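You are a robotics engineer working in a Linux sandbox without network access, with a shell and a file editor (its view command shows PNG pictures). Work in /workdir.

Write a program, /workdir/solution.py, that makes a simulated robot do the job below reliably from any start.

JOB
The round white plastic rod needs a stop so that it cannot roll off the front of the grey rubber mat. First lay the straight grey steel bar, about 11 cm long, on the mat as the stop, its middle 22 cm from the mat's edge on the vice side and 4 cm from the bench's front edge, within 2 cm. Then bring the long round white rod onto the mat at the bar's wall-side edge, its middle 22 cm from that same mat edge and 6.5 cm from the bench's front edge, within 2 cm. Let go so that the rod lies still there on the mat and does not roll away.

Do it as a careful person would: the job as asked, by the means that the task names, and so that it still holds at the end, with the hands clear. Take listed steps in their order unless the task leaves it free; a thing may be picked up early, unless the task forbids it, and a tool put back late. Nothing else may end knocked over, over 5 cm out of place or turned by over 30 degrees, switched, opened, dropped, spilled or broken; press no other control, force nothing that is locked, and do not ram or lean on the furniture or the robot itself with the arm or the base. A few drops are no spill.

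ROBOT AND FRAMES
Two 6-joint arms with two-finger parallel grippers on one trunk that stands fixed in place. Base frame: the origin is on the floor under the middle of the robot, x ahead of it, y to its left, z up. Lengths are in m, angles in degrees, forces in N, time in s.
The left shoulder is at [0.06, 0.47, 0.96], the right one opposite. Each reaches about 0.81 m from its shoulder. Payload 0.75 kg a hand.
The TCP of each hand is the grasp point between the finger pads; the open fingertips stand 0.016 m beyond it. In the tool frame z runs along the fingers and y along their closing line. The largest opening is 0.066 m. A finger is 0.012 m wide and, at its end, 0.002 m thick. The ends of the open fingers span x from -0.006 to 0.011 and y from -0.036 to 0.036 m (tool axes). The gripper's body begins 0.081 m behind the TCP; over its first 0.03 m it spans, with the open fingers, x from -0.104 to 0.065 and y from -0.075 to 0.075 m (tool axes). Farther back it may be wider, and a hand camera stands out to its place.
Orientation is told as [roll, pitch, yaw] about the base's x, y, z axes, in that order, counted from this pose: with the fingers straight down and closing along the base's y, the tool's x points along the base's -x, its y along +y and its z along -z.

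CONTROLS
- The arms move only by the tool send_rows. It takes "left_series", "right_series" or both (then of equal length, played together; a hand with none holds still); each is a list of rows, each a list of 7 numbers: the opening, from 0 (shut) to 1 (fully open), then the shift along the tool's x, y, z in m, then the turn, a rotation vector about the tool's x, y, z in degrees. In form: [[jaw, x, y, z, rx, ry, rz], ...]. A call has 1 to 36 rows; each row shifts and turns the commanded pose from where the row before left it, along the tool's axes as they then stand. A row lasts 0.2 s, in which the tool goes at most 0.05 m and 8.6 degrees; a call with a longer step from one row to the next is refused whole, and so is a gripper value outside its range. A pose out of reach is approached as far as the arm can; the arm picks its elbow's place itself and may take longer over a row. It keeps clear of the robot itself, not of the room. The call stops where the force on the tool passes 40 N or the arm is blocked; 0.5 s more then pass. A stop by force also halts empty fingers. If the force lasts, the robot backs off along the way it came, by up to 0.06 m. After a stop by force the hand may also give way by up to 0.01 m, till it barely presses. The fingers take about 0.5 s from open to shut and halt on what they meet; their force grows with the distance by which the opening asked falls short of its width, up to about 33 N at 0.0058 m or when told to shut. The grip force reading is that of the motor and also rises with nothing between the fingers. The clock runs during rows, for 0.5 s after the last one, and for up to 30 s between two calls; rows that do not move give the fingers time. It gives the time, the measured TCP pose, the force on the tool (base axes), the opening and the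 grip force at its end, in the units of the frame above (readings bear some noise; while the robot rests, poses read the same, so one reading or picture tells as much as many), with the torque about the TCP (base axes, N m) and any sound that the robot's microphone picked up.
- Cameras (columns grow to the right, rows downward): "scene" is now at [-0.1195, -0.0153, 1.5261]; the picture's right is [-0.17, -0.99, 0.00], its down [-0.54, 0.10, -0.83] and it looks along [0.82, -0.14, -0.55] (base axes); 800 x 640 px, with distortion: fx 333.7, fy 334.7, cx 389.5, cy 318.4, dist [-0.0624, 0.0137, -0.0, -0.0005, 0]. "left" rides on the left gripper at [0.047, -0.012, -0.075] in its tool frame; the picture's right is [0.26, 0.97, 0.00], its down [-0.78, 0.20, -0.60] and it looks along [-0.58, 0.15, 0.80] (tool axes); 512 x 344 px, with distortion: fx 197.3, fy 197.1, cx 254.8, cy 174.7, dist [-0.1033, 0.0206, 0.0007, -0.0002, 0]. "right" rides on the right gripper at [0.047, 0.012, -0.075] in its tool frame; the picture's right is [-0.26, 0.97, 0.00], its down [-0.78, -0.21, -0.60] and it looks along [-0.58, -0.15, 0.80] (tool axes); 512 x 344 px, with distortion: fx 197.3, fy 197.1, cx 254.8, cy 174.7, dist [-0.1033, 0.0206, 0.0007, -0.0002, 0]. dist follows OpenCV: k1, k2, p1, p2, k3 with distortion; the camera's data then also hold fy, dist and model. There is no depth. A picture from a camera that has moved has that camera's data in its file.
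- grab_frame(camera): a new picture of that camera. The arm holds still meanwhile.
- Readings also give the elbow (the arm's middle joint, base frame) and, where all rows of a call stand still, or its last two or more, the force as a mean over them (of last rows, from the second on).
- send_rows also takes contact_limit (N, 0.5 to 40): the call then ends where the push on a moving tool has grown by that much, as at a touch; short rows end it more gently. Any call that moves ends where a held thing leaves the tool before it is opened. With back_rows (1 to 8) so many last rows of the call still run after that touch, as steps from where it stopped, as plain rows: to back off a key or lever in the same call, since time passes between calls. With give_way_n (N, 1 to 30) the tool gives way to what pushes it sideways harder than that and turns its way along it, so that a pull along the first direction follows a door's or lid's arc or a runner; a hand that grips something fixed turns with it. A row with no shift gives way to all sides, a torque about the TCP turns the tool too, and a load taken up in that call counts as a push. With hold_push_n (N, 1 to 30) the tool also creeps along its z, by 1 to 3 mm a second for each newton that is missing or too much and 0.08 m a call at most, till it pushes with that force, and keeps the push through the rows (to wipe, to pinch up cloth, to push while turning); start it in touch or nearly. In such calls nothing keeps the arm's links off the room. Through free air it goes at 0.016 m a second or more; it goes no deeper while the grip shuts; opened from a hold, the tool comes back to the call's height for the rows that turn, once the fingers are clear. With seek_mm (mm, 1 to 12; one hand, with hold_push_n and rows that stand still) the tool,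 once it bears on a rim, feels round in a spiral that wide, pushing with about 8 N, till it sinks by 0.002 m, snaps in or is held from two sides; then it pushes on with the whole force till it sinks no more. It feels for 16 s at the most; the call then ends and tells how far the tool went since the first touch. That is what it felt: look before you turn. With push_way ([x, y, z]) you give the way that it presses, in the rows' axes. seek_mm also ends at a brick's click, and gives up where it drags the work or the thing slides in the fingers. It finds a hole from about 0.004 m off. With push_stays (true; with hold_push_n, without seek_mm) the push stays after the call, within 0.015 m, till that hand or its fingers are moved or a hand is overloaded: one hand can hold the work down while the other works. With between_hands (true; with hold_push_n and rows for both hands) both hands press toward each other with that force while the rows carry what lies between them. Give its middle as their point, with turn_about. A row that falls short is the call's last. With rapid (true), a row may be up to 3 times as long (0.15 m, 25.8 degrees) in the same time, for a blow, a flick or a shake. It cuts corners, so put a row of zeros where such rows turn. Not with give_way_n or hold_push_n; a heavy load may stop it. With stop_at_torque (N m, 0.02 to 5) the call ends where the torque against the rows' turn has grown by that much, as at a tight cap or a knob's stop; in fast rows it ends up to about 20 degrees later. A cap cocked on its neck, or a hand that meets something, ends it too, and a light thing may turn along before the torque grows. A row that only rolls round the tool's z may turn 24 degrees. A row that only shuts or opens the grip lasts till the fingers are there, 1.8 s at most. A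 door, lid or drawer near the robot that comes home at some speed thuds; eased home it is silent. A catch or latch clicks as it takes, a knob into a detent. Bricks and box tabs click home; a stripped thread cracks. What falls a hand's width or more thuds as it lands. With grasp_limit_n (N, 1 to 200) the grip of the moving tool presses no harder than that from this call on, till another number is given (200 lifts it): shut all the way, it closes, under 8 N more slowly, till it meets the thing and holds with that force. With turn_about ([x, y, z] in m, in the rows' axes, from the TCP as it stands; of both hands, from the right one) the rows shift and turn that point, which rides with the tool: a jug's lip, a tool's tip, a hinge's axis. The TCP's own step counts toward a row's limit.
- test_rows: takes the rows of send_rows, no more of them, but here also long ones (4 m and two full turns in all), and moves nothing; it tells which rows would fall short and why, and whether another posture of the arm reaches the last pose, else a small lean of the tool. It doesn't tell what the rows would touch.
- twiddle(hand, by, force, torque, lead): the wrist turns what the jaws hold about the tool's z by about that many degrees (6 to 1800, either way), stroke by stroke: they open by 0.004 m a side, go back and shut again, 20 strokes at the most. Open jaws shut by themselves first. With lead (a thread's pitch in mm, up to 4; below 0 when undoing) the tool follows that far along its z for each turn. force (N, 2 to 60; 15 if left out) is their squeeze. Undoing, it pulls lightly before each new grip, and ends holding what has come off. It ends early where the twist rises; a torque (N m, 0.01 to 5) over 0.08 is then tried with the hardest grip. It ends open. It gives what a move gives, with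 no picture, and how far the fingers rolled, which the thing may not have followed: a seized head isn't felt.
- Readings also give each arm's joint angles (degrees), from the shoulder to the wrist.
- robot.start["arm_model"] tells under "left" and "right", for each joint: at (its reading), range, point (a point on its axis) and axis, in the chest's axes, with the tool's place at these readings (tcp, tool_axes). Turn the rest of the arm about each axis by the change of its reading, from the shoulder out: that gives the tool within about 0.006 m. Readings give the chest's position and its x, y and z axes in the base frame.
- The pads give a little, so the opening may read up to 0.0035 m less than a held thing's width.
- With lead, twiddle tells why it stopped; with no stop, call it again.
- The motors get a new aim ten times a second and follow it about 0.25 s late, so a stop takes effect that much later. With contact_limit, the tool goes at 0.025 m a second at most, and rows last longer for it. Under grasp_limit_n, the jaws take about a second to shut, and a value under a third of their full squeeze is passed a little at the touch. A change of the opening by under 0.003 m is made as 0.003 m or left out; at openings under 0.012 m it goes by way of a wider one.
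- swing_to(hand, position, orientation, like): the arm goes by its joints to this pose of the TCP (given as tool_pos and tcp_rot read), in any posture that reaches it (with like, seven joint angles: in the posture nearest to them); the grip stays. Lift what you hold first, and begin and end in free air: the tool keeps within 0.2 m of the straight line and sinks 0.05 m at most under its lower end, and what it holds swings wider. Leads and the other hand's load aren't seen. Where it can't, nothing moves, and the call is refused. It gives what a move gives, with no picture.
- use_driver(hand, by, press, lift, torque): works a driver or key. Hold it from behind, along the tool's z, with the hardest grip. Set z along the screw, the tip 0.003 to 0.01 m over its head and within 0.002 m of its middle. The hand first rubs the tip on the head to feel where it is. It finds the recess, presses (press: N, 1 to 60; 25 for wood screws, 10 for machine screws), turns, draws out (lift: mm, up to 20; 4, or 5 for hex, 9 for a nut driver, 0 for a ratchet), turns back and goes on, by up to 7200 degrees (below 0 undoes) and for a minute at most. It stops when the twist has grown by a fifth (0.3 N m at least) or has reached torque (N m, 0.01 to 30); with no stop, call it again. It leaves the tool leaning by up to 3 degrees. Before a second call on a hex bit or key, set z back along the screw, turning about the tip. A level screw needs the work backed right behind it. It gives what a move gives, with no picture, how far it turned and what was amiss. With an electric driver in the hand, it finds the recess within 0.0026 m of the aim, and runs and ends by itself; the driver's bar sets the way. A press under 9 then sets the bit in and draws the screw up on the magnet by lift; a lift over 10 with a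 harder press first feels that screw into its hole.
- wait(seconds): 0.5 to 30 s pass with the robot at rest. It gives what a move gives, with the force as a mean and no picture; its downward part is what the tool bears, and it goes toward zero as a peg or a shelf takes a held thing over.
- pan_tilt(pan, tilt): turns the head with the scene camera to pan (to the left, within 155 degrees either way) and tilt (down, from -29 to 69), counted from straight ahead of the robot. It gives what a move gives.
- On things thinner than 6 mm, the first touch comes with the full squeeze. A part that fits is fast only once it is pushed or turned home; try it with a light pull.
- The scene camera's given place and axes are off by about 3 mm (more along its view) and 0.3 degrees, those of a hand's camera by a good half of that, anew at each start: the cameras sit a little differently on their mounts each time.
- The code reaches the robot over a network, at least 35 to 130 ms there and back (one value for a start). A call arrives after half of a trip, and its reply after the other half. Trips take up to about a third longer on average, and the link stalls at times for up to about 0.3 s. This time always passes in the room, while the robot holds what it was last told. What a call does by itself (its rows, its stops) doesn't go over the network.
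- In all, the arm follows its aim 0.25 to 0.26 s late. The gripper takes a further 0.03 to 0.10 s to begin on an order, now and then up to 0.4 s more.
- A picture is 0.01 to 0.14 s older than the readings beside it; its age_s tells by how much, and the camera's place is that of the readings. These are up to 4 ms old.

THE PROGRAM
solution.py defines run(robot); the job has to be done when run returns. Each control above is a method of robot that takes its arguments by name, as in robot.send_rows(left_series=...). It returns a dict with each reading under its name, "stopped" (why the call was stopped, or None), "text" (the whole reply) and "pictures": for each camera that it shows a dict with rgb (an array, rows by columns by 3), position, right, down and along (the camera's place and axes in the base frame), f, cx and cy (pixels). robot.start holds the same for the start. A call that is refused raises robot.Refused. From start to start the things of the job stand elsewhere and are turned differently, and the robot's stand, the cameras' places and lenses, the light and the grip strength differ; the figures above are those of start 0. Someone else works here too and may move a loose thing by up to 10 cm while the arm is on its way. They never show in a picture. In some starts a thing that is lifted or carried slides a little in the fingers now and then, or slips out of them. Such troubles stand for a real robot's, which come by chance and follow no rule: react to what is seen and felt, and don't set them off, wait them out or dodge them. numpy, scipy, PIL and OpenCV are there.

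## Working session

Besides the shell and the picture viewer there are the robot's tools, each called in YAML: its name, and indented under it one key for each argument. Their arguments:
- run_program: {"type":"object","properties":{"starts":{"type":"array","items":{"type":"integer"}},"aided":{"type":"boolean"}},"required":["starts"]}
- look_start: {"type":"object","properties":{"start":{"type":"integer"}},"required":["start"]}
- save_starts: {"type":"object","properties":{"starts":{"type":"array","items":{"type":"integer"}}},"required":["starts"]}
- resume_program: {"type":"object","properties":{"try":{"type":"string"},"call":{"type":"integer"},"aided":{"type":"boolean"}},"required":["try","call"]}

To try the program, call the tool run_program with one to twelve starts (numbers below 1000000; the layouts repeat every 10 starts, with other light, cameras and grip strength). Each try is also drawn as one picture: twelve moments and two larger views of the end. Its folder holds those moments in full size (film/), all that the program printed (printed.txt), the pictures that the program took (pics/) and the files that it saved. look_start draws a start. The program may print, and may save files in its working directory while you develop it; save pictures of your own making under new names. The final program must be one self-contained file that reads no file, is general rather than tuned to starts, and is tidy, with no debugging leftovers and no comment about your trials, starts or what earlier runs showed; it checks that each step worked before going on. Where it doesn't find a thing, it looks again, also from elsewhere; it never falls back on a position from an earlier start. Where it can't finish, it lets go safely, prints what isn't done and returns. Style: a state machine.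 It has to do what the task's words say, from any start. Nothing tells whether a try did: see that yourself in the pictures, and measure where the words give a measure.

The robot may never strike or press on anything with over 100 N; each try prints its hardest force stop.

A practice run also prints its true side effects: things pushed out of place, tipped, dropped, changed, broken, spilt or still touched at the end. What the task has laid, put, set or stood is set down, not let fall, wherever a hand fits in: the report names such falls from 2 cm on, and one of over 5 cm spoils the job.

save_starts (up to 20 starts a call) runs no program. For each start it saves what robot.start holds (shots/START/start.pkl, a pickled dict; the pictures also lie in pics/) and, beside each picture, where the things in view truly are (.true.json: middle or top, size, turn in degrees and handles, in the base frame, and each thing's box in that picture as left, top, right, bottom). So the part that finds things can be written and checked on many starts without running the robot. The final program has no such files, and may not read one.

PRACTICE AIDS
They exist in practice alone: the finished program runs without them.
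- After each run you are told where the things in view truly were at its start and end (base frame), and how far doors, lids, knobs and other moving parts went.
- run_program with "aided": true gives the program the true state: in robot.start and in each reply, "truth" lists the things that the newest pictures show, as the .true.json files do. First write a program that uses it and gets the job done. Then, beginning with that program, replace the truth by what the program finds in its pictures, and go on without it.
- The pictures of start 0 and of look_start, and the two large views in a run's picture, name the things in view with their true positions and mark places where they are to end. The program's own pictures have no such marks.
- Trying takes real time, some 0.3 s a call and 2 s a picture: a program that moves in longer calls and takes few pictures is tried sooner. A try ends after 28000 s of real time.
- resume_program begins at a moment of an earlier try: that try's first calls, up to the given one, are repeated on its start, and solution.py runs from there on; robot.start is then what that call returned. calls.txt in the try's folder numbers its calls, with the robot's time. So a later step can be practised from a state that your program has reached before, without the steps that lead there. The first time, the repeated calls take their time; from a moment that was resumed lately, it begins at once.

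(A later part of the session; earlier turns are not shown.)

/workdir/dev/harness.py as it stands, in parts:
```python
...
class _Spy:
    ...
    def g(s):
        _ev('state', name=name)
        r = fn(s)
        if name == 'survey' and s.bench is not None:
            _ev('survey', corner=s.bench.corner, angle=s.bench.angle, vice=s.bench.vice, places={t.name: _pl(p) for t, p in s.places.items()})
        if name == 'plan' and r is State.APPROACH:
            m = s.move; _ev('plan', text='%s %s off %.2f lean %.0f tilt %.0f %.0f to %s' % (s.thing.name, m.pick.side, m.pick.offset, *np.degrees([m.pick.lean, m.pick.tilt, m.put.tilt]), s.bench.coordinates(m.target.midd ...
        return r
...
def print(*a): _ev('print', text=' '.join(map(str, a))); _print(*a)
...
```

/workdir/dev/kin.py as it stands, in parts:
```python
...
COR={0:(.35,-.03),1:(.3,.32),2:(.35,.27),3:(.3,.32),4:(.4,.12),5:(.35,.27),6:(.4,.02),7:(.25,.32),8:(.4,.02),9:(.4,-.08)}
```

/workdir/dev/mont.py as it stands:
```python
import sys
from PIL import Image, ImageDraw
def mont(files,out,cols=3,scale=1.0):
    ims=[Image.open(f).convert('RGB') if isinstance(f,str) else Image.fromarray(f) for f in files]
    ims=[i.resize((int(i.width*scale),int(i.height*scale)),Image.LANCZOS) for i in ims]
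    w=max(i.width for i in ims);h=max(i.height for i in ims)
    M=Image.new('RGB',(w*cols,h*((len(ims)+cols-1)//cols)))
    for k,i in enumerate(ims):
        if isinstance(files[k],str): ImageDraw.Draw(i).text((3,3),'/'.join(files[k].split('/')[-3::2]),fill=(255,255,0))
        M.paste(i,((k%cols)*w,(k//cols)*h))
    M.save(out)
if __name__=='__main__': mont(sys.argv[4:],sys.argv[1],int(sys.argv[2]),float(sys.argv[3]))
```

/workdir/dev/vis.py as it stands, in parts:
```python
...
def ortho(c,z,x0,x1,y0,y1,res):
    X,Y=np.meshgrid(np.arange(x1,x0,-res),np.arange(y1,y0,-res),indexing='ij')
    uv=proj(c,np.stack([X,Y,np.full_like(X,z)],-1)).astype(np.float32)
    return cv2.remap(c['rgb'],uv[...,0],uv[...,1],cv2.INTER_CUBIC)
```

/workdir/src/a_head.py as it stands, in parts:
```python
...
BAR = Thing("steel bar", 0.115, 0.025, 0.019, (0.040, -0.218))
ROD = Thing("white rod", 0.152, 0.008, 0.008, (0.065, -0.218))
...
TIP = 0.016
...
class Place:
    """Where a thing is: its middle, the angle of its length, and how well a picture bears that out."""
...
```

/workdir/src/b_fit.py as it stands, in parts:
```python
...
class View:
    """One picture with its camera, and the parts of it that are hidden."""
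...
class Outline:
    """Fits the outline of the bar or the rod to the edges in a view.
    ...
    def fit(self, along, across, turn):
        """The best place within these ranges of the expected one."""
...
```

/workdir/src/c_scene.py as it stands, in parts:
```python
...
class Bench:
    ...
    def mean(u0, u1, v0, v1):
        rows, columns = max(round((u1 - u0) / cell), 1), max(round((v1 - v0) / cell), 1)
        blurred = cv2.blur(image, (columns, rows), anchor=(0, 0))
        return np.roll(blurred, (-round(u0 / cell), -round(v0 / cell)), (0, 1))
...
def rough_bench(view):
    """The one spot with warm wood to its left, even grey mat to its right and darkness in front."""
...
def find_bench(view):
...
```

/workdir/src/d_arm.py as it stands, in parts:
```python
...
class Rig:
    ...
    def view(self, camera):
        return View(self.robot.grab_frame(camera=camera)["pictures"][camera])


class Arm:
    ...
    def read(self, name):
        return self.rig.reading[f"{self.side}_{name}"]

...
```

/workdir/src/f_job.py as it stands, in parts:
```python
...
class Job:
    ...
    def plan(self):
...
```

```bash
cd /workdir
cat dev/t_hand.py | head -40; cat dev/t_plan.py; cat dev/vis.py | head -40; python - <<'E'
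import json,glob,sys
sys.path.insert(0,'/workdir/dev')
from kin import COR
import numpy as np
seen={}
for s in (0,1,4,7):
    for f in glob.glob(f'/workdir/shots/{s}/pics/*.true.json'):
        d=json.load(open(f))
        for t in (d if isinstance(d,list) else d.get('things',d)):
            c=t.get('centre') or t.get('top')
            if c is None: continue
            p=np.array(c)-[*COR[s],0]
            if p[0]<0.36 and -0.6<p[1]<0.55 and p[2]>0.87: seen.setdefault(t['name'],(np.round(p*1e3),t.get('size'),t.get('yaw')))
for k,v in seen.items(): print(k,*v)
E
```

```text
import sys,time,pickle; sys.path.insert(0,'dev')
import os; os.environ['OPENBLAS_NUM_THREADS']='1'
src=open('src/a_head.py').read()+open('src/b_fit.py').read(); exec(src)
from vis import things; from mont import mont
R0=np.diag([-1.,1,-1])
def handview(c,o,h):
    v=View(c); p=np.array(o[h+'_tool_pos']);R=Rotation.from_euler('xyz',o[h+'_tcp_rot'],degrees=True).as_matrix()@R0;w=o[h+'_grip_width']
    for sg in(1,-1):
        for V in(FINGER_WEDGE,FINGER_ROOT): v.hide(p+((V+[0,w/2,0])*[1,sg,1])@R.T,4)
    return v
def drawfit(im,v,O,col=(255,0,0)):
    for a,b,w in O.edges(O.guess[None]):
        uv=v.project(np.linspace(a[0],b[0],12)); cv2.polylines(im,[np.round(uv*16).astype(np.int32)],False,col,1,cv2.LINE_AA,4)
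if __name__=='__main__':
  runs=[f'runs/003_start{s}' for s in(1,2,3,5,7)]+[f'runs/004_start{s}' for s in(0,4,6,8,9)]
  np.set_printoptions(precision=1,suppress=True,linewidth=200); ims=[]
  for f in runs:
    L=pickle.load(open(f+'/log.pkl','rb')); T=things(L[0][2])
    for th,nm,idx in((BAR,'tarnished steel bar',(11,13,15)),(ROD,'long white rod',(18,20,22))):
        s=''
        for i in idx:
            T.update(things(L[i][2])); c=L[i][2]['pictures']['left']; v=handview(c,L[i-1][2],'left'); t=T[nm]
            e=Place(np.array([*t['centre'][:2],.88+th.height/2]),np.radians(t['yaw']+180)); t0=time.time()
            O=Outline(v,th,e,(.004,.06,.06)); P=O.fit(.03,.025,.2)
            s+=' | %.2f '%P.score+' '.join('%5.1f'%x for x in O.guess*[1e3,1e3,57.3,1e3,57.3,57.3])
            im=c['rgb'].copy(); im[v.clear==0,2]=120; drawfit(im,v,O); ims.append(im)
        print(f[-6:],th.name[-3:],s,'%.1fs'%(time.time()-t0))
  mont(ims[0:6]+ims[-18:-12]+ims[-12:-9]+ims[-6:-3],'pics/m.png',6,.62)
import sys,time,pickle; sys.path.insert(0,'dev')
import os; os.environ['OPENBLAS_NUM_THREADS']='1'
exec(''.join(open(f'src/{n}.py').read() for n in('a_head','b_fit','c_scene','d_arm','e_plan')))
from vis import things; from kin import COR
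runs={s:f'runs/003_start{s}' for s in(1,2,3,5,7)}; runs.update({s:f'runs/004_start{s}' for s in(0,4,6,8,9)})
class R: pass
for s in range(10):
    L=pickle.load(open(runs[s]+'/log.pkl','rb')); T=things(L[0][2]); T.update(things(L[6][2]))
    r=R(); r.start=L[0][2]; rig=Rig(r); arms={h:Arm(rig,h) for h in SIGN}
    b=Bench(np.array([COR[s][0],COR[s][1]-.004,0]),0.,.226)
    P={BAR:Place(np.array(T['tarnished steel bar']['centre']),np.pi/2),ROD:Place(np.array(T['long white rod']['centre']),np.pi/2)}
    for th,ot in((BAR,ROD),(ROD,BAR)):
        out='%d %s'%(s,th.name[-3:]); t0=time.time(); pl=Planner(b,arms,th); g=b.place(th,*th.goal)
        for k in range(3):
            m=pl.first_move(P[th],g,(ot,P[ot]))
            if m is None: out+=' NONE'; break
            a=arms[m.pick.side]; p1,p2=m.pick.pose(th,m.source),m.put.pose(th,m.target)
            out+=' | %s off %.2f c%.1f lean %.0f tilt %.0f %.0f to %s span %.3f %.3f clr %.3f %.3f'%(m.pick.side,m.pick.offset,m.cost,*np.degrees([m.pick.lean,m.pick.tilt,m.put.tilt]),b.coordinates(m.target.middle)[:2].round(3),*[np.linalg.norm(p.wrist+.03*UP-a.shoulder) for p in(p1,p2)],pl.clearance(a,p1),pl.clearance(a,p2))
            P[th]=m.target
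            if np.linalg.norm(m.target.middle-g.middle)<1e-3: break
        print(out,'%.1fs'%(time.time()-t0))
import numpy as np, cv2, pickle, json
from PIL import Image
def proj(c,P):
    P=np.asarray(P,float); R=np.array([c['right'],c['down'],c['along']]); q=(P-c['position'])@R.T
    x=q[...,0]/q[...,2];y=q[...,1]/q[...,2];k1,k2,p1,p2,k3=c['dist'];r2=x*x+y*y
    g=1+k1*r2+k2*r2*r2+k3*r2**3
    return np.stack([c['f']*(x*g+2*p1*x*y+p2*(r2+2*x*x))+c['cx'],c['fy']*(y*g+p1*(r2+2*y*y)+2*p2*x*y)+c['cy']],-1)
def boxedges(t):
    c=np.array(t['centre']);s=np.array(t['size'])/2;a=np.radians(t['yaw'])
    if 'foot_top_z' in t: c[2]=np.mean(t['foot_top_z'])
    R=np.array([[np.cos(a),-np.sin(a),0],[np.sin(a),np.cos(a),0],[0,0,1]])
    V=np.array([[i,j,k] for i in(-1,1) for j in(-1,1) for k in(-1,1)])
    return [(c+R@(V[i]*s),c+R@(V[j]*s)) for i in range(8) for j in range(i) if abs(V[i]-V[j]).sum()==2]
def draw(img,c,edges,col,S=1):
    for a,b in edges:
        P=np.linspace(a,b,20); ok=(P-c['position'])@c['along']>0.3*np.linalg.norm(P-c['position'],axis=1)
        if ok.sum()<2: continue
        uv=(proj(c,P[ok])+.5)*S-.5
        cv2.polylines(img,[np.round(uv*16).astype(np.int32)],False,col,1,cv2.LINE_AA,4)
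def up(c,S): return cv2.resize(c['rgb'],None,fx=S,fy=S,interpolation=cv2.INTER_CUBIC)
def things(o):
    t=o['truth']; t=t['things'] if isinstance(t,dict) else t
    return {x['name']:x for x in t}
def ortho(c,z,x0,x1,y0,y1,res):
    X,Y=np.meshgrid(np.arange(x1,x0,-res),np.arange(y1,y0,-res),indexing='ij')
    uv=proj(c,np.stack([X,Y,np.full_like(X,z)],-1)).astype(np.float32)
    return cv2.remap(c['rgb'],uv[...,0],uv[...,1],cv2.INTER_CUBIC)
tarnished steel bar [101. 105. 889.] [0.115, 0.025, 0.019] -90.0
rubber bench mat [  75. -280.  888.] [0.44, 0.12] -90.0
long white rod [ 26. 130. 884.] [0.152, 0.008, 0.008] -90.0
throttle safety catch [ 143. -157.  948.] None None
aluminium workpiece [ -20.  315. 1023.] [0.038, 0.052, 0.036] -90.0
throttle lever [ 151. -119.  942.] None None
coupler locking sleeve [ 134. -196.  908.] None None
air hose coupler [ 130. -217.  908.] [0.022, 0.019, 0.064] -12.0
vice jaw [-32. 318. 955.] None None
air die grinder [ 152. -113.  912.] [0.041, 0.049, 0.185] -12.0
vice handle [-126.  318.  933.] None None
fine buffing disc [185.  37. 909.] [0.05, 0.05, 0.011] -12.0
grinder spindle [181.  16. 909.] None None
vice tommy bar [-129.  360.  882.] None None
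rag can lid [ 300.  220. 1064.] [0.126, 0.126, 0.044] -90.0
oil bottle nozzle cap [ 343.  -82. 1030.] [0.028, 0.028, 0.052] -90.0
stainless rag can [299. 220. 971.] [0.117, 0.117, 0.182] -90.0
steel bushing [275.  18. 888.] [0.034, 0.033, 0.016] -90.0
drilled steel strap [321.  63. 881.] [0.092, 0.018, 0.003] -129.0
steel offcut [340. 122. 882.] [0.023, 0.017, 0.004] -120.0
```

```bash
cd /workdir && cat > dev/t_map.py <<'E'
import sys,pickle; sys.path.insert(0,'dev')
import numpy as np, cv2
from vis import *; from kin import COR; from mont import mont
L=pickle.load(open('runs/007_start4/log.pkl','rb'))
c=[o['pictures']['scene'] for n,k,o in L if n=='grab_frame' and k['camera']=='scene'][1]
x,y=COR[4]; ims=[]
for z in (.89,):
    im=ortho(c,z,x-.05,x+.36,y-.45,y+.40,.0006)
    for u in np.arange(0,.36,.05): r=int((.36-u)/.0006); cv2.line(im,(0,r),(im.shape[1],r),(255,255,0),1); cv2.putText(im,'%d'%round(u*1e3),(2,r-2),0,.5,(255,255,0),1)
    for v in np.arange(-.45,.4,.05): q=int((.40-v)/.0006); cv2.line(im,(q,0),(q,im.shape[0]),(255,255,0),1); cv2.putText(im,'%d'%round(v*1e3),(q+2,im.shape[0]-4),0,.5,(255,255,0),1)
    ims.append(im)
cv2.imwrite('pics/m.png',np.vstack(ims)[...,::-1])
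print(c['position'])
E
python dev/t_map.py
```

```text
[-0.1486  0.0116  1.4831]
```

View /workdir/pics/m.png

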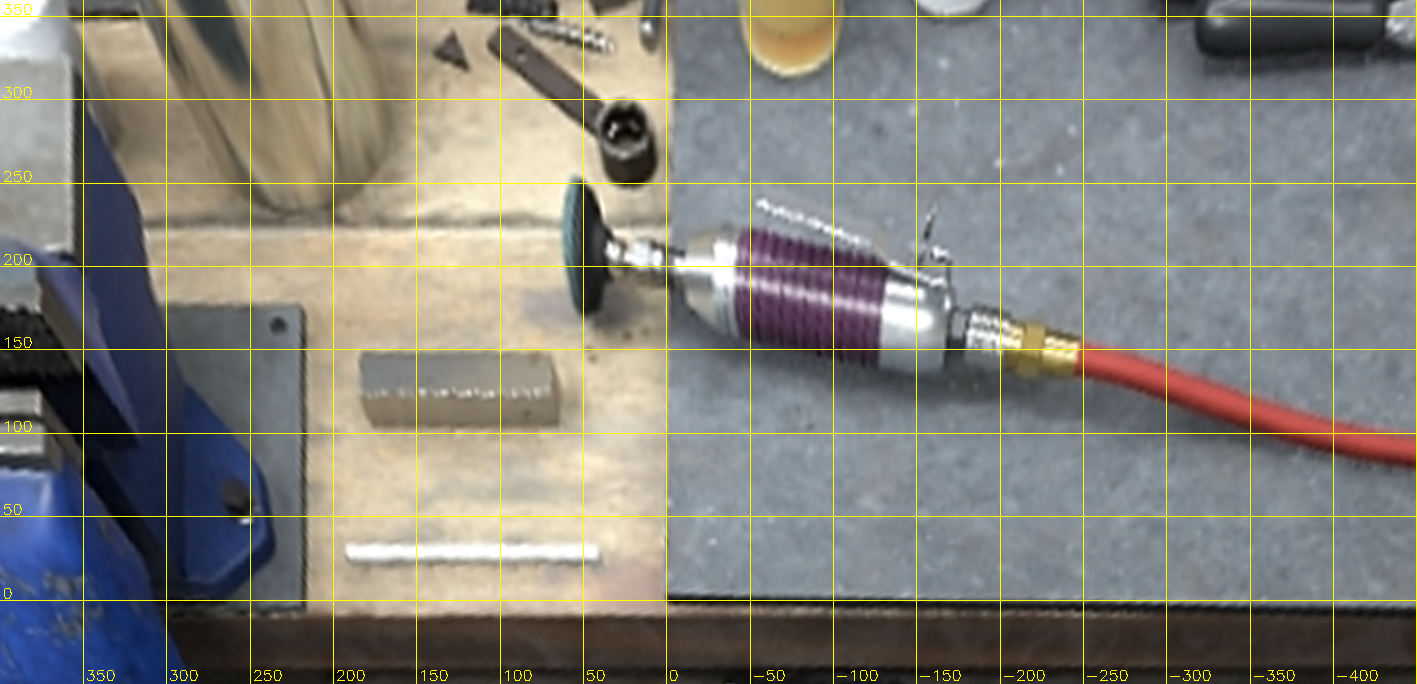

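```bash
cd /workdir && cat > dev/t_rise.py <<'E'
import sys,time,pickle,glob; sys.path.insert(0,'dev')
import os; os.environ['OPENBLAS_NUM_THREADS']='1'
exec(''.join(open(f'src/{n}.py').read() for n in('a_head','b_fit')))
from multiprocessing import Pool
np.set_printoptions(precision=1,suppress=True,linewidth=200)
def job(f):
    L=pickle.load(open(f+'/log.pkl','rb')); E=pickle.load(open(f+'/ev.pkl','rb')); out=[]; st=None; fits=[]; last=None; n=0
    for e in E:
        if e['kind']=='plan': plan=e['text']
        if e['kind']=='state':
            if st=='grasp' and last is not None and n<6:
                n+=1
                th=BAR if 'bar' in plan else ROD; lean=np.radians(float(plan.split('lean ')[1].split()[0]))
                depth=TIP-(th.height/2-.006*np.sin(lean))/np.cos(lean); z=fits[0]['expected'][0][2]+depth*np.cos(lean)
                s='%s %-38s touch %5.1f'%(f[5:],plan[6:44],(last-z)*1e3)
                for q in fits[:1]+fits[-1:]:
                    o=L[q['view']][2]; v=View(list(o['pictures'].values())[0]); v.clear=np.unpackbits(q['clear'])[:v.clear.size].reshape(v.clear.shape).astype(np.float32)
                    ex=Place(np.r_[q['place'][0][:2],q['expected'][0][2]],q['place'][1]); s+=' |'
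                    for sl in ((.004,.06,.06),(.012,.06,.06)):
                        O=Outline(v,th,ex,sl); P=O.fit(.012,.006,.04); s+='  %.2f al%5.1f ac%5.1f r%5.1f p%4.1f'%(P.score,*O.guess[[0,1,3]]*1e3,O.guess[4]*57.3)
                out.append(s)
            st=e['name']
            if st=='approach': fits=[]; last=None
        if e['kind']=='fit' and st=='approach': fits.append(e)
        if e['kind']=='move' and st=='grasp': last=e['p1'][2]
    return out
for o in Pool(4).map(job,sys.argv[1:]): print('\n'.join(o))
E
nproc; python dev/t_rise.py runs/005_start5 runs/006_start* runs/007_start*
cat > dev/t_b.py <<'E'
import sys,time,pickle,glob; sys.path.insert(0,'dev')
exec(''.join(open(f'src/{n}.py').read() for n in('a_head','b_fit','c_scene')))
from mont import mont
L=pickle.load(open('runs/007_start1/log.pkl','rb')); ims=[]
for i in (84,110):
    c=L[i][2]['pictures']['scene']; v=View(c); r=rough_bench(v); b=find_bench(v); print(r,b)
    ims.append(cv2.resize(c['rgb'][60:300,50:750],None,fx=2,fy=2))
mont(ims,'pics/m.png',1,1)
E
python dev/t_b.py
```

```text
2
005_start5 bar left lean 2 tilt 0 0 to [ 0.04 -0. touch   0.5 |  0.73 al -0.0 ac  0.0 r -0.7 p 1.0  0.73 al -0.1 ac  0.0 r -1.0 p 1.2 |  0.77 al -0.0 ac  0.0 r -2.1 p 0.9  0.77 al -0.0 ac -0.0 r -2.4 p 1.2
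005_start5 bar left lean 2 tilt 0 0 to [ 0.04 -0. touch   0.5 |  0.69 al  0.0 ac  0.0 r  0.4 p 0.7  0.69 al  0.1 ac  0.0 r  0.5 p 0.6 |  0.76 al -0.0 ac -0.0 r -2.6 p 1.2  0.76 al -0.0 ac -0.0 r -2.9 p 1.4
006_start2 bar left lean 4 tilt 0 0 to [ 0.04 -0. touch   0.4 |  0.71 al  0.0 ac  0.0 r -3.9 p-2.6  0.72 al -0.3 ac -0.0 r -5.2 p-1.9 |  0.72 al  0.0 ac -0.0 r -4.1 p-1.9  0.73 al -0.1 ac -0.0 r -4.7 p-1.4
006_start2 rod left lean 6 tilt 0 0 to [ 0.065 -0 touch   0.2 |  0.70 al  0.0 ac -0.0 r -1.8 p-0.8  0.70 al  0.1 ac -0.1 r -3.5 p 0.4 |  0.67 al -0.0 ac -0.0 r -4.3 p-2.7  0.70 al -3.5 ac -0.6 r-10.1 p-0.8
006_start3 bar left lean 6 tilt 0 0 to [ 0.04 -0. touch  -0.8 |  0.67 al -0.0 ac -0.0 r -0.9 p-0.8  0.67 al -0.1 ac -0.0 r -1.1 p-0.6 |  0.70 al  0.0 ac -0.0 r -2.6 p-4.4  0.70 al -0.0 ac -0.1 r -2.9 p-4.3
006_start3 rod left lean 0 tilt 0 0 to [ 0.065 -0 touch  -0.0 |  0.74 al -0.0 ac -0.0 r -2.4 p-0.6  0.75 al  0.3 ac -0.0 r -3.3 p 0.3 |  0.75 al -0.0 ac -0.0 r -1.6 p-0.7  0.76 al -1.4 ac -0.2 r -4.1 p 0.1
007_start0 bar left off 0.00 lean 8 tilt -6 0 to  touch   3.5 |  0.63 al  0.0 ac  0.0 r -2.5 p-2.9  0.64 al -0.5 ac -0.3 r -4.2 p-1.6 |  0.69 al  0.0 ac  0.0 r -3.0 p-4.1  0.69 al -0.1 ac -0.1 r -3.6 p-3.7
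007_start0 bar right off 0.00 lean 24 tilt 3 0 to touch  14.1 |  0.73 al -0.0 ac -0.0 r  2.8 p-0.3  0.74 al  0.4 ac -0.1 r  3.7 p-0.7 |  0.62 al -1.9 ac  0.2 r  4.5 p 1.2  0.66 al  0.3 ac -0.2 r  5.6 p 1.2
007_start0 bar right off 0.00 lean 24 tilt 3 0 to touch  14.6 |  0.76 al  0.0 ac  0.0 r  3.9 p-0.2  0.77 al  0.8 ac -0.1 r  5.4 p-0.9 |  0.64 al  0.0 ac  0.0 r  4.3 p 0.7  0.65 al  0.1 ac -0.1 r  4.5 p 0.6
007_start0 bar right off 0.00 lean 24 tilt 3 0 to touch  13.9 |  0.69 al -0.0 ac  0.0 r  3.4 p-0.3  0.76 al  5.3 ac -0.2 r  6.4 p 1.1 |  0.63 al -0.0 ac -0.0 r  4.9 p 1.2  0.65 al  0.2 ac -0.1 r  5.2 p 1.0
007_start0 bar right off 0.00 lean 24 tilt 3 0 to touch  14.1 |  0.71 al  0.1 ac  0.0 r  4.3 p-0.3  0.78 al  6.3 ac -0.0 r  8.3 p 1.0 |  0.61 al -0.0 ac  0.0 r  3.3 p-0.7  0.65 al  7.1 ac -0.4 r  5.2 p 1.6
007_start0 bar right off 0.00 lean 24 tilt 3 0 to touch  15.4 |  0.74 al -0.0 ac  0.0 r  3.0 p-0.7  0.74 al  0.5 ac -0.1 r  3.9 p-1.2 |  0.64 al -0.0 ac -0.0 r  5.0 p 1.3  0.66 al  0.2 ac -0.2 r  5.4 p 1.1
007_start1 bar left off 0.00 lean 8 tilt 0 0 to [ touch   1.1 |  0.71 al -0.0 ac -0.0 r -0.2 p 1.1  0.71 al -0.0 ac -0.0 r -0.3 p 1.0 |  0.71 al  0.0 ac  0.0 r  1.2 p 1.1  0.71 al  0.0 ac  0.0 r  1.3 p 1.0
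007_start1 bar left off 0.00 lean 0 tilt 0 0 to [ touch   1.5 |  0.69 al  0.0 ac  0.0 r  0.6 p 0.9  0.69 al  0.1 ac  0.0 r  0.8 p 0.7 |  0.72 al  0.0 ac  0.0 r  0.4 p 0.0  0.72 al -0.0 ac  0.0 r  0.4 p-0.0
007_start1 rod left off 0.00 lean 0 tilt 0 0 to [ touch  -0.3 |  0.69 al -0.0 ac -0.0 r  2.0 p 2.6  0.70 al -0.1 ac  0.1 r  3.9 p 1.5 |  0.71 al -0.1 ac  0.0 r -2.1 p-0.6  0.71 al -1.9 ac -0.3 r -5.2 p 0.3
007_start1 bar left off 0.00 lean 0 tilt 0 0 to [ touch   1.5 |  0.76 al -0.0 ac  0.0 r  0.9 p-0.0  0.76 al  0.1 ac  0.0 r  1.3 p-0.3 |  0.70 al -0.0 ac -0.0 r  0.0 p 0.2  0.70 al -0.0 ac  0.0 r  0.0 p 0.2
007_start1 bar left off 0.00 lean 8 tilt -3 0 to  touch   3.6 |  0.74 al  0.0 ac -0.0 r  1.6 p 0.4  0.74 al  0.4 ac  0.1 r  2.5 p-0.1 |  0.72 al  0.0 ac  0.0 r  1.3 p 1.0  0.72 al  0.1 ac  0.0 r  1.5 p 0.8
007_start1 rod left off 0.00 lean 0 tilt 0 0 to [ touch  -0.3 |  0.68 al  0.0 ac  0.0 r  2.2 p 2.5  0.68 al -0.2 ac  0.2 r  4.2 p 1.2 |  0.70 al -0.0 ac -0.0 r -1.5 p 0.3  0.71 al -4.1 ac -0.3 r -5.5 p 0.3
007_start4 bar left off 0.00 lean 20 tilt 0 0 to  touch   2.9 |  0.66 al -0.0 ac -0.0 r -1.4 p 0.1  0.67 al -0.1 ac -0.0 r -1.6 p 0.3 |  0.69 al -0.0 ac -0.0 r  0.1 p-0.4  0.69 al -0.0 ac -0.0 r  0.1 p-0.4
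Bench(corner=array([0.302, 0.316, 0.   ]), angle=np.float64(0.0), vice=inf) Bench(corner=array([0.29425619, 0.3110001 , 0.        ]), angle=np.float64(0.006374841930396172), vice=np.float64(0.22400000000000014))
Bench(corner=array([0.30290234, 0.31337864, 0.        ]), angle=np.float64(0.10471975511965978), vice=inf) Bench(corner=array([0.30430457, 0.30548345, 0.        ]), angle=np.float64(0.08539938600823971), vice=np.float64(0.22600000000000015))
```

View /workdir/pics/m.png

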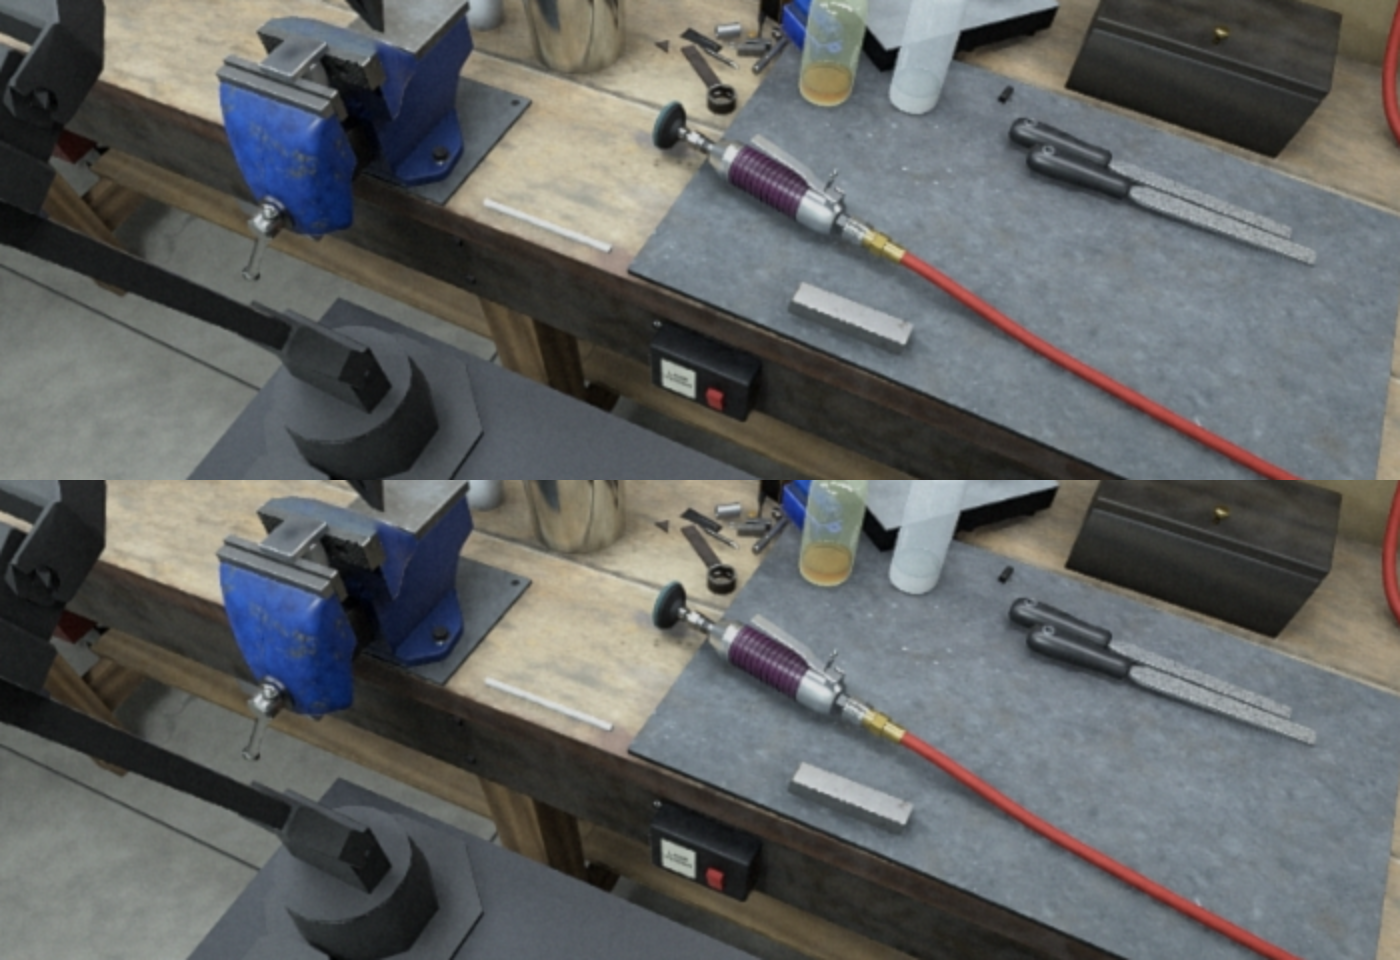

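```bash
cd /workdir && sed -n 66,74p runs/007_start0/calls.txt | cut -c1-150; cat > solution.py <<'E'
import numpy as np, cv2
def run(robot):
    def pic(n,c): cv2.imwrite(n+'.png',robot.grab_frame(camera=c)['pictures'][c]['rgb'][...,::-1])
    pic('a','right'); pic('b','scene')
    o=robot.send_rows(right_series=[[0,0,0,0,0,0,0]]*2); print(o['right_tool_pos'],o['right_grip_width'],o['stopped'])
    pic('c','right')
E
```

```text
66 108.8 s grab_frame
67 110.2 s send_rows
68 111.7 s send_rows
69 113.0 s send_rows
70 114.2 s send_rows
71 116.1 s send_rows
72 118.7 s send_rows
73 122.2 s send_rows
74 123.1 s swing_to
```

resume_program:
  try: "runs/007_start0"
  call: 70
  aided: true

```text
start 0: the program ran to its end; ended at 116 s after 4 calls; force stops 0; side effects: steel bar is still touched; picture: runs/008_start0/film.png
truly, at the start (base frame, m): tarnished steel bar middle [0.451, 0.075, 0.889], turned -90.0 degrees; rubber bench mat top [0.425, -0.31, 0.888], turned -90.0 degrees; long white rod middle [0.376, 0.1, 0.884], turned -90.0 degrees; throttle safety catch middle [0.493, -0.187, 0.948], turned to -0.0 degrees (shut 0.0, open 65.0); aluminium workpiece middle [0.33, 0.285, 1.023], turned -90.0 degrees; throttle lever middle [0.501, -0.149, 0.942], turned to -0.0 degrees (shut 0.0, open 10.0); coupler locking sleeve middle [0.484, -0.226, 0.908], slid to -0.0 (shut 0.0, open 0.005); air hose coupler middle [0.48, -0.247, 0.908], turned -12.0 degrees; vice jaw middle [0.318, 0.288, 0.955], slid to -0.0004 (shut -0.036, open 0.07); air die grinder middle [0.502, -0.143, 0.912], turned -12.0 degrees; vice handle middle [0.224, 0.288, 0.933], turned to -39.4 degrees (shut 0.0, open 360.0); fine buffing disc middle [0.535, 0.007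, 0.909], turned -12.0 degrees; grinder spindle middle [0.531, -0.014, 0.909], turned to 0.0 degrees (shut 0.0, open 360.0); lamp power switch middle [0.329, -0.15, 0.767], turned to 14.0 degrees (shut -14.0, open 14.0); vice tommy bar middle [0.221, 0.33, 0.882], slid to -0.0 (shut 0.0, open 0.132); rag can lid middle [0.65, 0.19, 1.064], turned -90.0 degrees
truly, at the end (base frame, m): tarnished steel bar middle [0.43, 0.03, 0.891], turned -88.0 degrees; rubber bench mat top [0.425, -0.31, 0.888], turned -90.0 degrees; long white rod middle [0.376, 0.1, 0.884], turned -90.0 degrees; fine buffing disc middle [0.535, 0.007, 0.909], turned -12.0 degrees; grinder spindle middle [0.531, -0.014, 0.909], turned to 0.0 degrees (shut 0.0, open 360.0); air die grinder middle [0.502, -0.143, 0.912], turned -12.0 degrees; steel bushing middle [0.625, -0.012, 0.888], turned -90.0 degrees; throttle lever middle [0.501, -0.149, 0.942], turned to -0.0 degrees (shut 0.0, open 10.0); aluminium workpiece middle [0.33, 0.285, 1.023], turned -90.0 degrees; throttle safety catch middle [0.493, -0.187, 0.948], turned to -0.0 degrees (shut 0.0, open 65.0); drilled steel strap middle [0.671, 0.033, 0.881], turned -129.0 degrees; lamp power switch middle [0.329, -0.15, 0.767], turned to 14.0 degrees (shut -14.0, open 14.0); vice jaw middle [0.318, 0.288, 0.955], slid to -0.0004 (shut -0.036, open 0.07); steel offcut middle [0.69, 0.092, 0.882], turned -120.0 degrees; coupler locking sleeve middle [0.484, -0.226, 0.908], slid to -0.0 (shut 0.0, open 0.005); centre drill middle [0.698, 0.025, 0.883], turned -105.0 degrees
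truly, parts that move: throttle safety catch turns from 0 (shut) to 65 (open) degrees: -0 at the start, -0 to -0 on the way, -0 at the end; throttle lever turns from 0 (shut) to 10 (open) degrees: -0 at the start, -0 to -0 on the way, -0 at the end; coupler locking sleeve slides from 0 (shut) to 5 (open) mm: -0 at the start, -0 to -0 on the way, -0 at the end; vice jaw slides from -36 (shut) to 70 (open) mm: -0.4 at the start, -0.4 to -0.4 on the way, -0.4 at the end; vice handle turns from 0 (shut) to 360 (open) degrees: -39.4 at the start, -39.4 to -39.4 on the way, -39.4 at the end; grinder spindle turns from 0 (shut) to 360 (open) degrees: 0 at the start, 0 to 0 on the way, 0 at the end; lamp power switch turns from -14 (shut) to 14 (open) degrees: 14 at the start, 14 to 14 on the way, 14 at the end; vice tommy bar slides from 0 (shut) to 132 (open) mm: -0 at the start, -0 to -0 on the way, -0 at the end
[0.4298, 0.0328, 0.9104] 0.0248 None
```

```bash
cd /workdir && python - <<'E'
import cv2,numpy as np
d='runs/008_start0/'
a,b,c=[cv2.imread(d+n+'.png') for n in 'abc']
top=np.hstack([cv2.resize(x,None,fx=1.5,fy=1.5) for x in (a,c)])
b=cv2.resize(b[110:260,290:546],None,fx=6,fy=6,interpolation=cv2.INTER_CUBIC)[:640]
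cv2.imwrite('pics/m.png',np.vstack([top,b]))
E
```

```text
(no output)
```

View /workdir/pics/m.png

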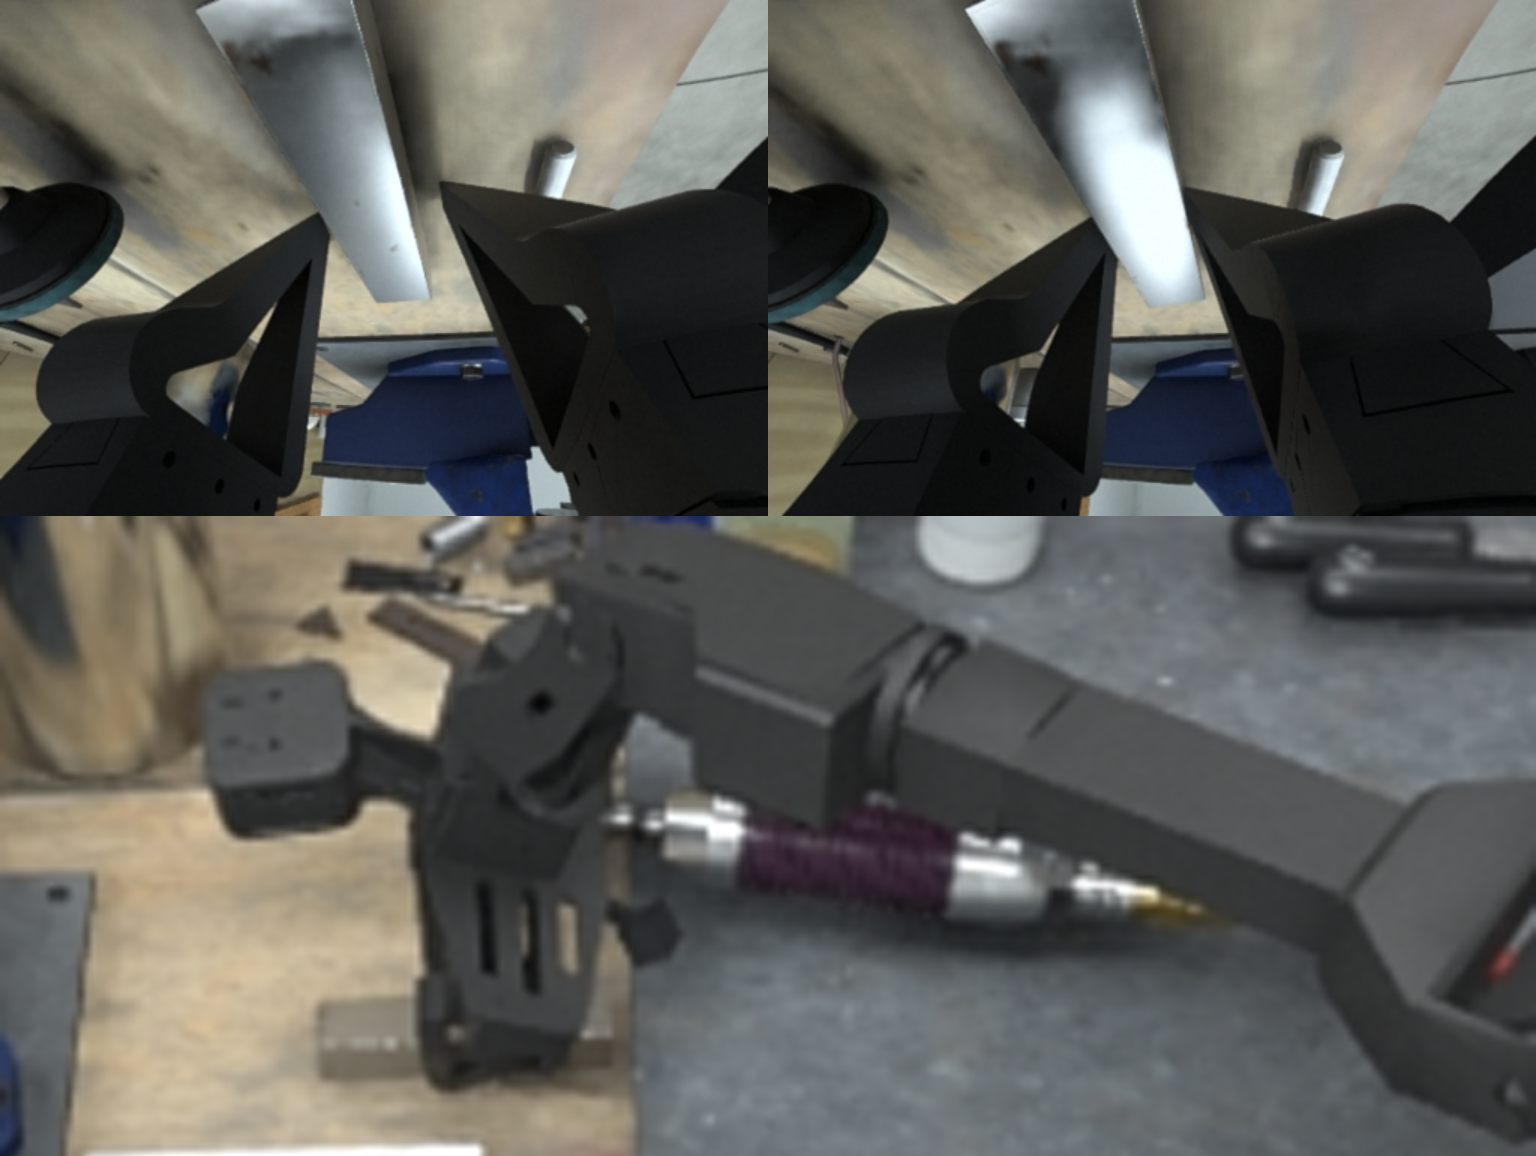

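```bash
cd /workdir && cat > dev/t_lag.py <<'E'
import sys,pickle,glob; import numpy as np
np.set_printoptions(precision=2,suppress=True,linewidth=200)
import cv2
D=[]
for f in sorted(glob.glob('runs/*/ev.pkl')):
    if sys.argv[1:] and not any(a in f for a in sys.argv[1:]): continue
    E=pickle.load(open(f,'rb')); st=None; k=0
    for e in E:
        if e['kind']=='state': st=e['name']
        if e['kind']=='move':
            contact=(not e['free'] and e['err'][2]>.0015) or (st=='grasp' and e['err'][2]>.0008)
            if contact or st in('stow',) and e['p1'][2]>1.125: continue
            D.append(dict(e,run=f[5:-7],load=float(e['jaw']==0 and .02<e['w']<.03),st=st))
print(len(D))
import matplotlib; matplotlib.use('Agg'); import matplotlib.pyplot as P
fig,ax=P.subplots(2,3,figsize=(17,10))
for j in range(6):
    a=ax[j//3,j%3]
    for d in D:
        dq=np.degrees(d['q1']-d['q0'])[j]
        if abs(dq)<.25 or np.linalg.norm(d['p1']-d['p0'])>.11: continue
        arm=d['J'][2,j] if j in(1,2,4) else d['J'][2,1]
        a.plot(arm,np.degrees(d['l1'][j]),('^' if d['load'] else '.' if abs(dq)>1 else 'x'),color={(1,'left'):'r',(1,'right'):'orange',(-1,'left'):'b',(-1,'right'):'c'}[(int(np.sign(dq)),d['side'])],ms=6)
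    a.set_title('j%d'%(j+1)); a.grid()
P.tight_layout(); P.savefig('pics/m.png',dpi=90)
E
python dev/t_lag.py
```

```text
455Traceback (most recent call last):
  File "/workdir/dev/t_lag.py", line 15, in <module>
    import matplotlib; matplotlib.use('Agg'); import matplotlib.pyplot as P
    ^^^^^^^^^^^^^^^^^
ModuleNotFoundError: No module named 'matplotlib'
```

View /workdir/pics/m.png

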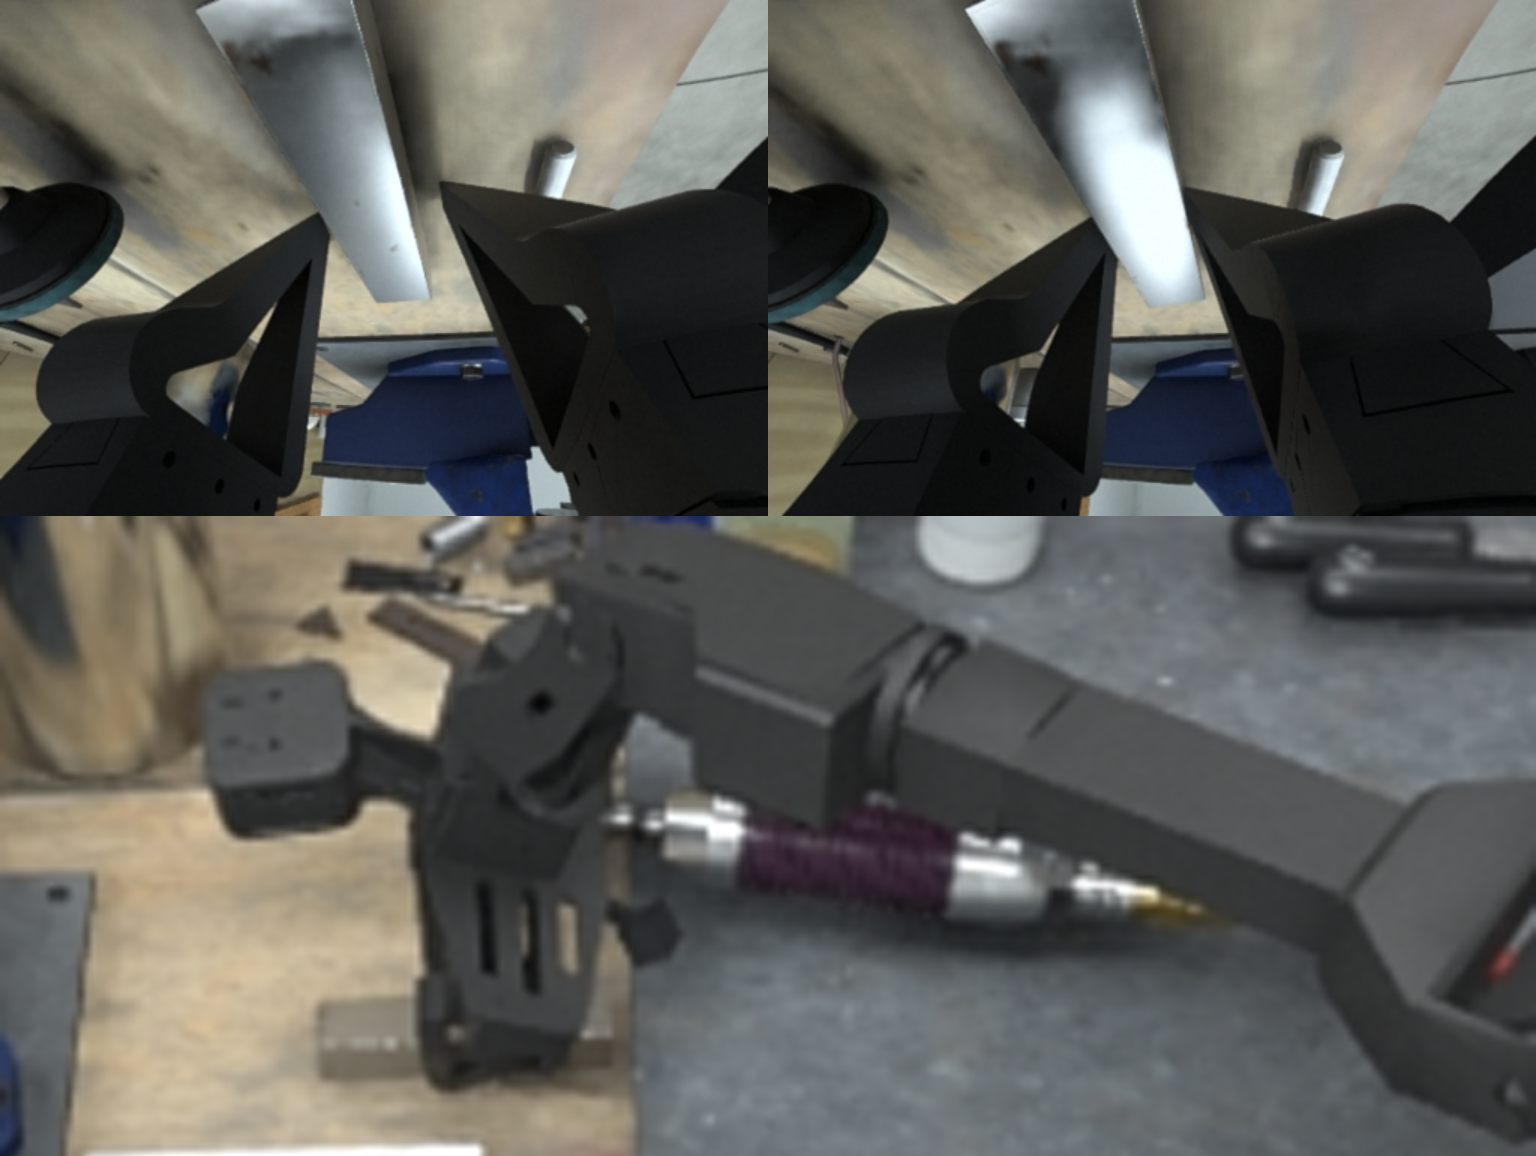

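```bash
cd /workdir && python - <<'E'
s=open('dev/t_lag.py').read().split('import matplotlib')[0]
s+='''
for j in range(6):
    R=[];G=[]
    for d in D:
        dq=np.degrees(d['q1']-d['q0'])[j]; want=np.degrees(d['qt']-d['q0'])[j]
        if abs(dq)<.2 or np.linalg.norm(d['p1']-d['p0'])>.11 or dq*want<=0: continue
        arm=abs(d['J'][2,j]) if j in(1,2) else d['J'][2,j] if j in (3,4) else abs(d['J'][2,1])
        w=np.sign(dq); R.append([1,arm,w,w*arm,d['load']*d['J'][2,j],w*d['load'],w*(abs(dq)>1.5),np.degrees(d['l1'][j])]); G.append((d['run'],d['side'],w))
    R=np.array(R); X,y=R[:,:-1],R[:,-1]
    c=np.linalg.solve(X.T@X+1e-3*np.eye(X.shape[1]),X.T@y); r=y-X@c
    print('j%d n%d'%(j+1,len(y)),'[1 arm w w*arm load*Jz w*load w*big]',c,'rms %.2f'%r.std(),'arm range',X[:,1].min().round(2),X[:,1].max().round(2))
    print('    ',' '.join('%s%s%+d:%.2f(%.2f)'%(g[0][2]+g[0][-1],g[1][0],g[2],r[[x==g for x in G]].mean(),r[[x==g for x in G]].std()) for g in sorted(set(G)) if G.count(g)>3))
'''
open('dev/t_lag.py','w').write(s)
E
python dev/t_lag.py
```

```text
455
j1 n150 [1 arm w w*arm load*Jz w*load w*big] [ 0.1  -0.17  0.11  0.06  0.   -0.03 -0.  ] rms 0.13 arm range 0.26 0.63
     55l-1:-0.03(0.13) 55l+1:0.04(0.17) 62l+1:0.10(0.07) 63l+1:-0.04(0.09) 70l+1:-0.01(0.10) 70r-1:-0.00(0.07) 70r+1:-0.01(0.07) 71l-1:0.00(0.10) 71l+1:-0.05(0.16) 74l+1:-0.01(0.07)
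j2 n255 [1 arm w w*arm load*Jz w*load w*big] [ 0.05 -2.74  0.25  1.61  1.35  0.18  0.03] rms 0.28 arm range 0.26 0.63
     55l-1:0.00(0.58) 55l+1:-0.03(0.21) 62l-1:-0.27(0.18) 62l+1:-0.03(0.18) 63l-1:0.08(0.14) 63l+1:-0.03(0.15) 70l-1:0.17(0.13) 70l+1:0.29(0.43) 70r-1:-0.02(0.20) 70r+1:0.08(0.27) 71l-1:-0.07(0.22) 71l+1:-0.07(0.18) 74l-1:0.04(0.17) 74l+1:-0.06(0.12)
j3 n284 [1 arm w w*arm load*Jz w*load w*big] [ 0.62 -3.4   0.55 -0.92  0.69  0.06  0.06] rms 0.33 arm range 0.25 0.37
     55l-1:0.05(0.38) 55l+1:0.08(0.23) 62l-1:0.09(0.33) 62l+1:-0.04(0.13) 63l-1:-0.16(0.27) 63l+1:-0.08(0.16) 70l-1:-0.32(0.45) 70l+1:-0.25(0.40) 70r-1:-0.01(0.45) 70r+1:0.01(0.47) 71l-1:0.04(0.26) 71l+1:0.05(0.21) 74l-1:0.22(0.25) 74l+1:-0.01(0.39)
j4 n125 [1 arm w w*arm load*Jz w*load w*big] [ 0.    1.69  0.01  2.46  3.63 -0.01  0.07] rms 0.14 arm range -0.0 0.06
     55l-1:-0.06(0.10) 55l+1:0.01(0.12) 62l-1:-0.07(0.19) 62l+1:0.03(0.13) 63l-1:0.08(0.09) 70r-1:0.03(0.15) 70r+1:-0.03(0.12) 71l-1:0.05(0.16) 71l+1:-0.04(0.10) 74l-1:-0.07(0.09)
j5 n295 [1 arm w w*arm load*Jz w*load w*big] [ 0.   -0.44  0.16  1.17  0.93  0.02  0.03] rms 0.25 arm range -0.07 0.0
     55l-1:-0.03(0.22) 55l+1:-0.07(0.26) 62l-1:-0.02(0.20) 62l+1:0.03(0.28) 63l-1:0.03(0.20) 63l+1:0.05(0.24) 70l-1:0.02(0.26) 70l+1:0.19(0.24) 70r-1:0.01(0.37) 70r+1:0.01(0.27) 71l-1:-0.01(0.19) 71l+1:-0.02(0.25) 74l-1:0.12(0.34) 74l+1:-0.21(0.19)
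j6 n225 [1 arm w w*arm load*Jz w*load w*big] [ 0.1  -0.12  0.1   0.11 -0.   -0.07  0.02] rms 0.21 arm range 0.26 0.63
     55l-1:0.04(0.14) 55l+1:-0.01(0.22) 62l-1:-0.12(0.21) 62l+1:0.09(0.22) 63l-1:0.02(0.11) 63l+1:-0.06(0.16) 70l+1:0.01(0.20) 70r-1:0.03(0.18) 70r+1:0.02(0.20) 71l-1:0.02(0.14) 71l+1:-0.05(0.24) 74l-1:-0.03(0.16) 74l+1:0.17(0.13)
```

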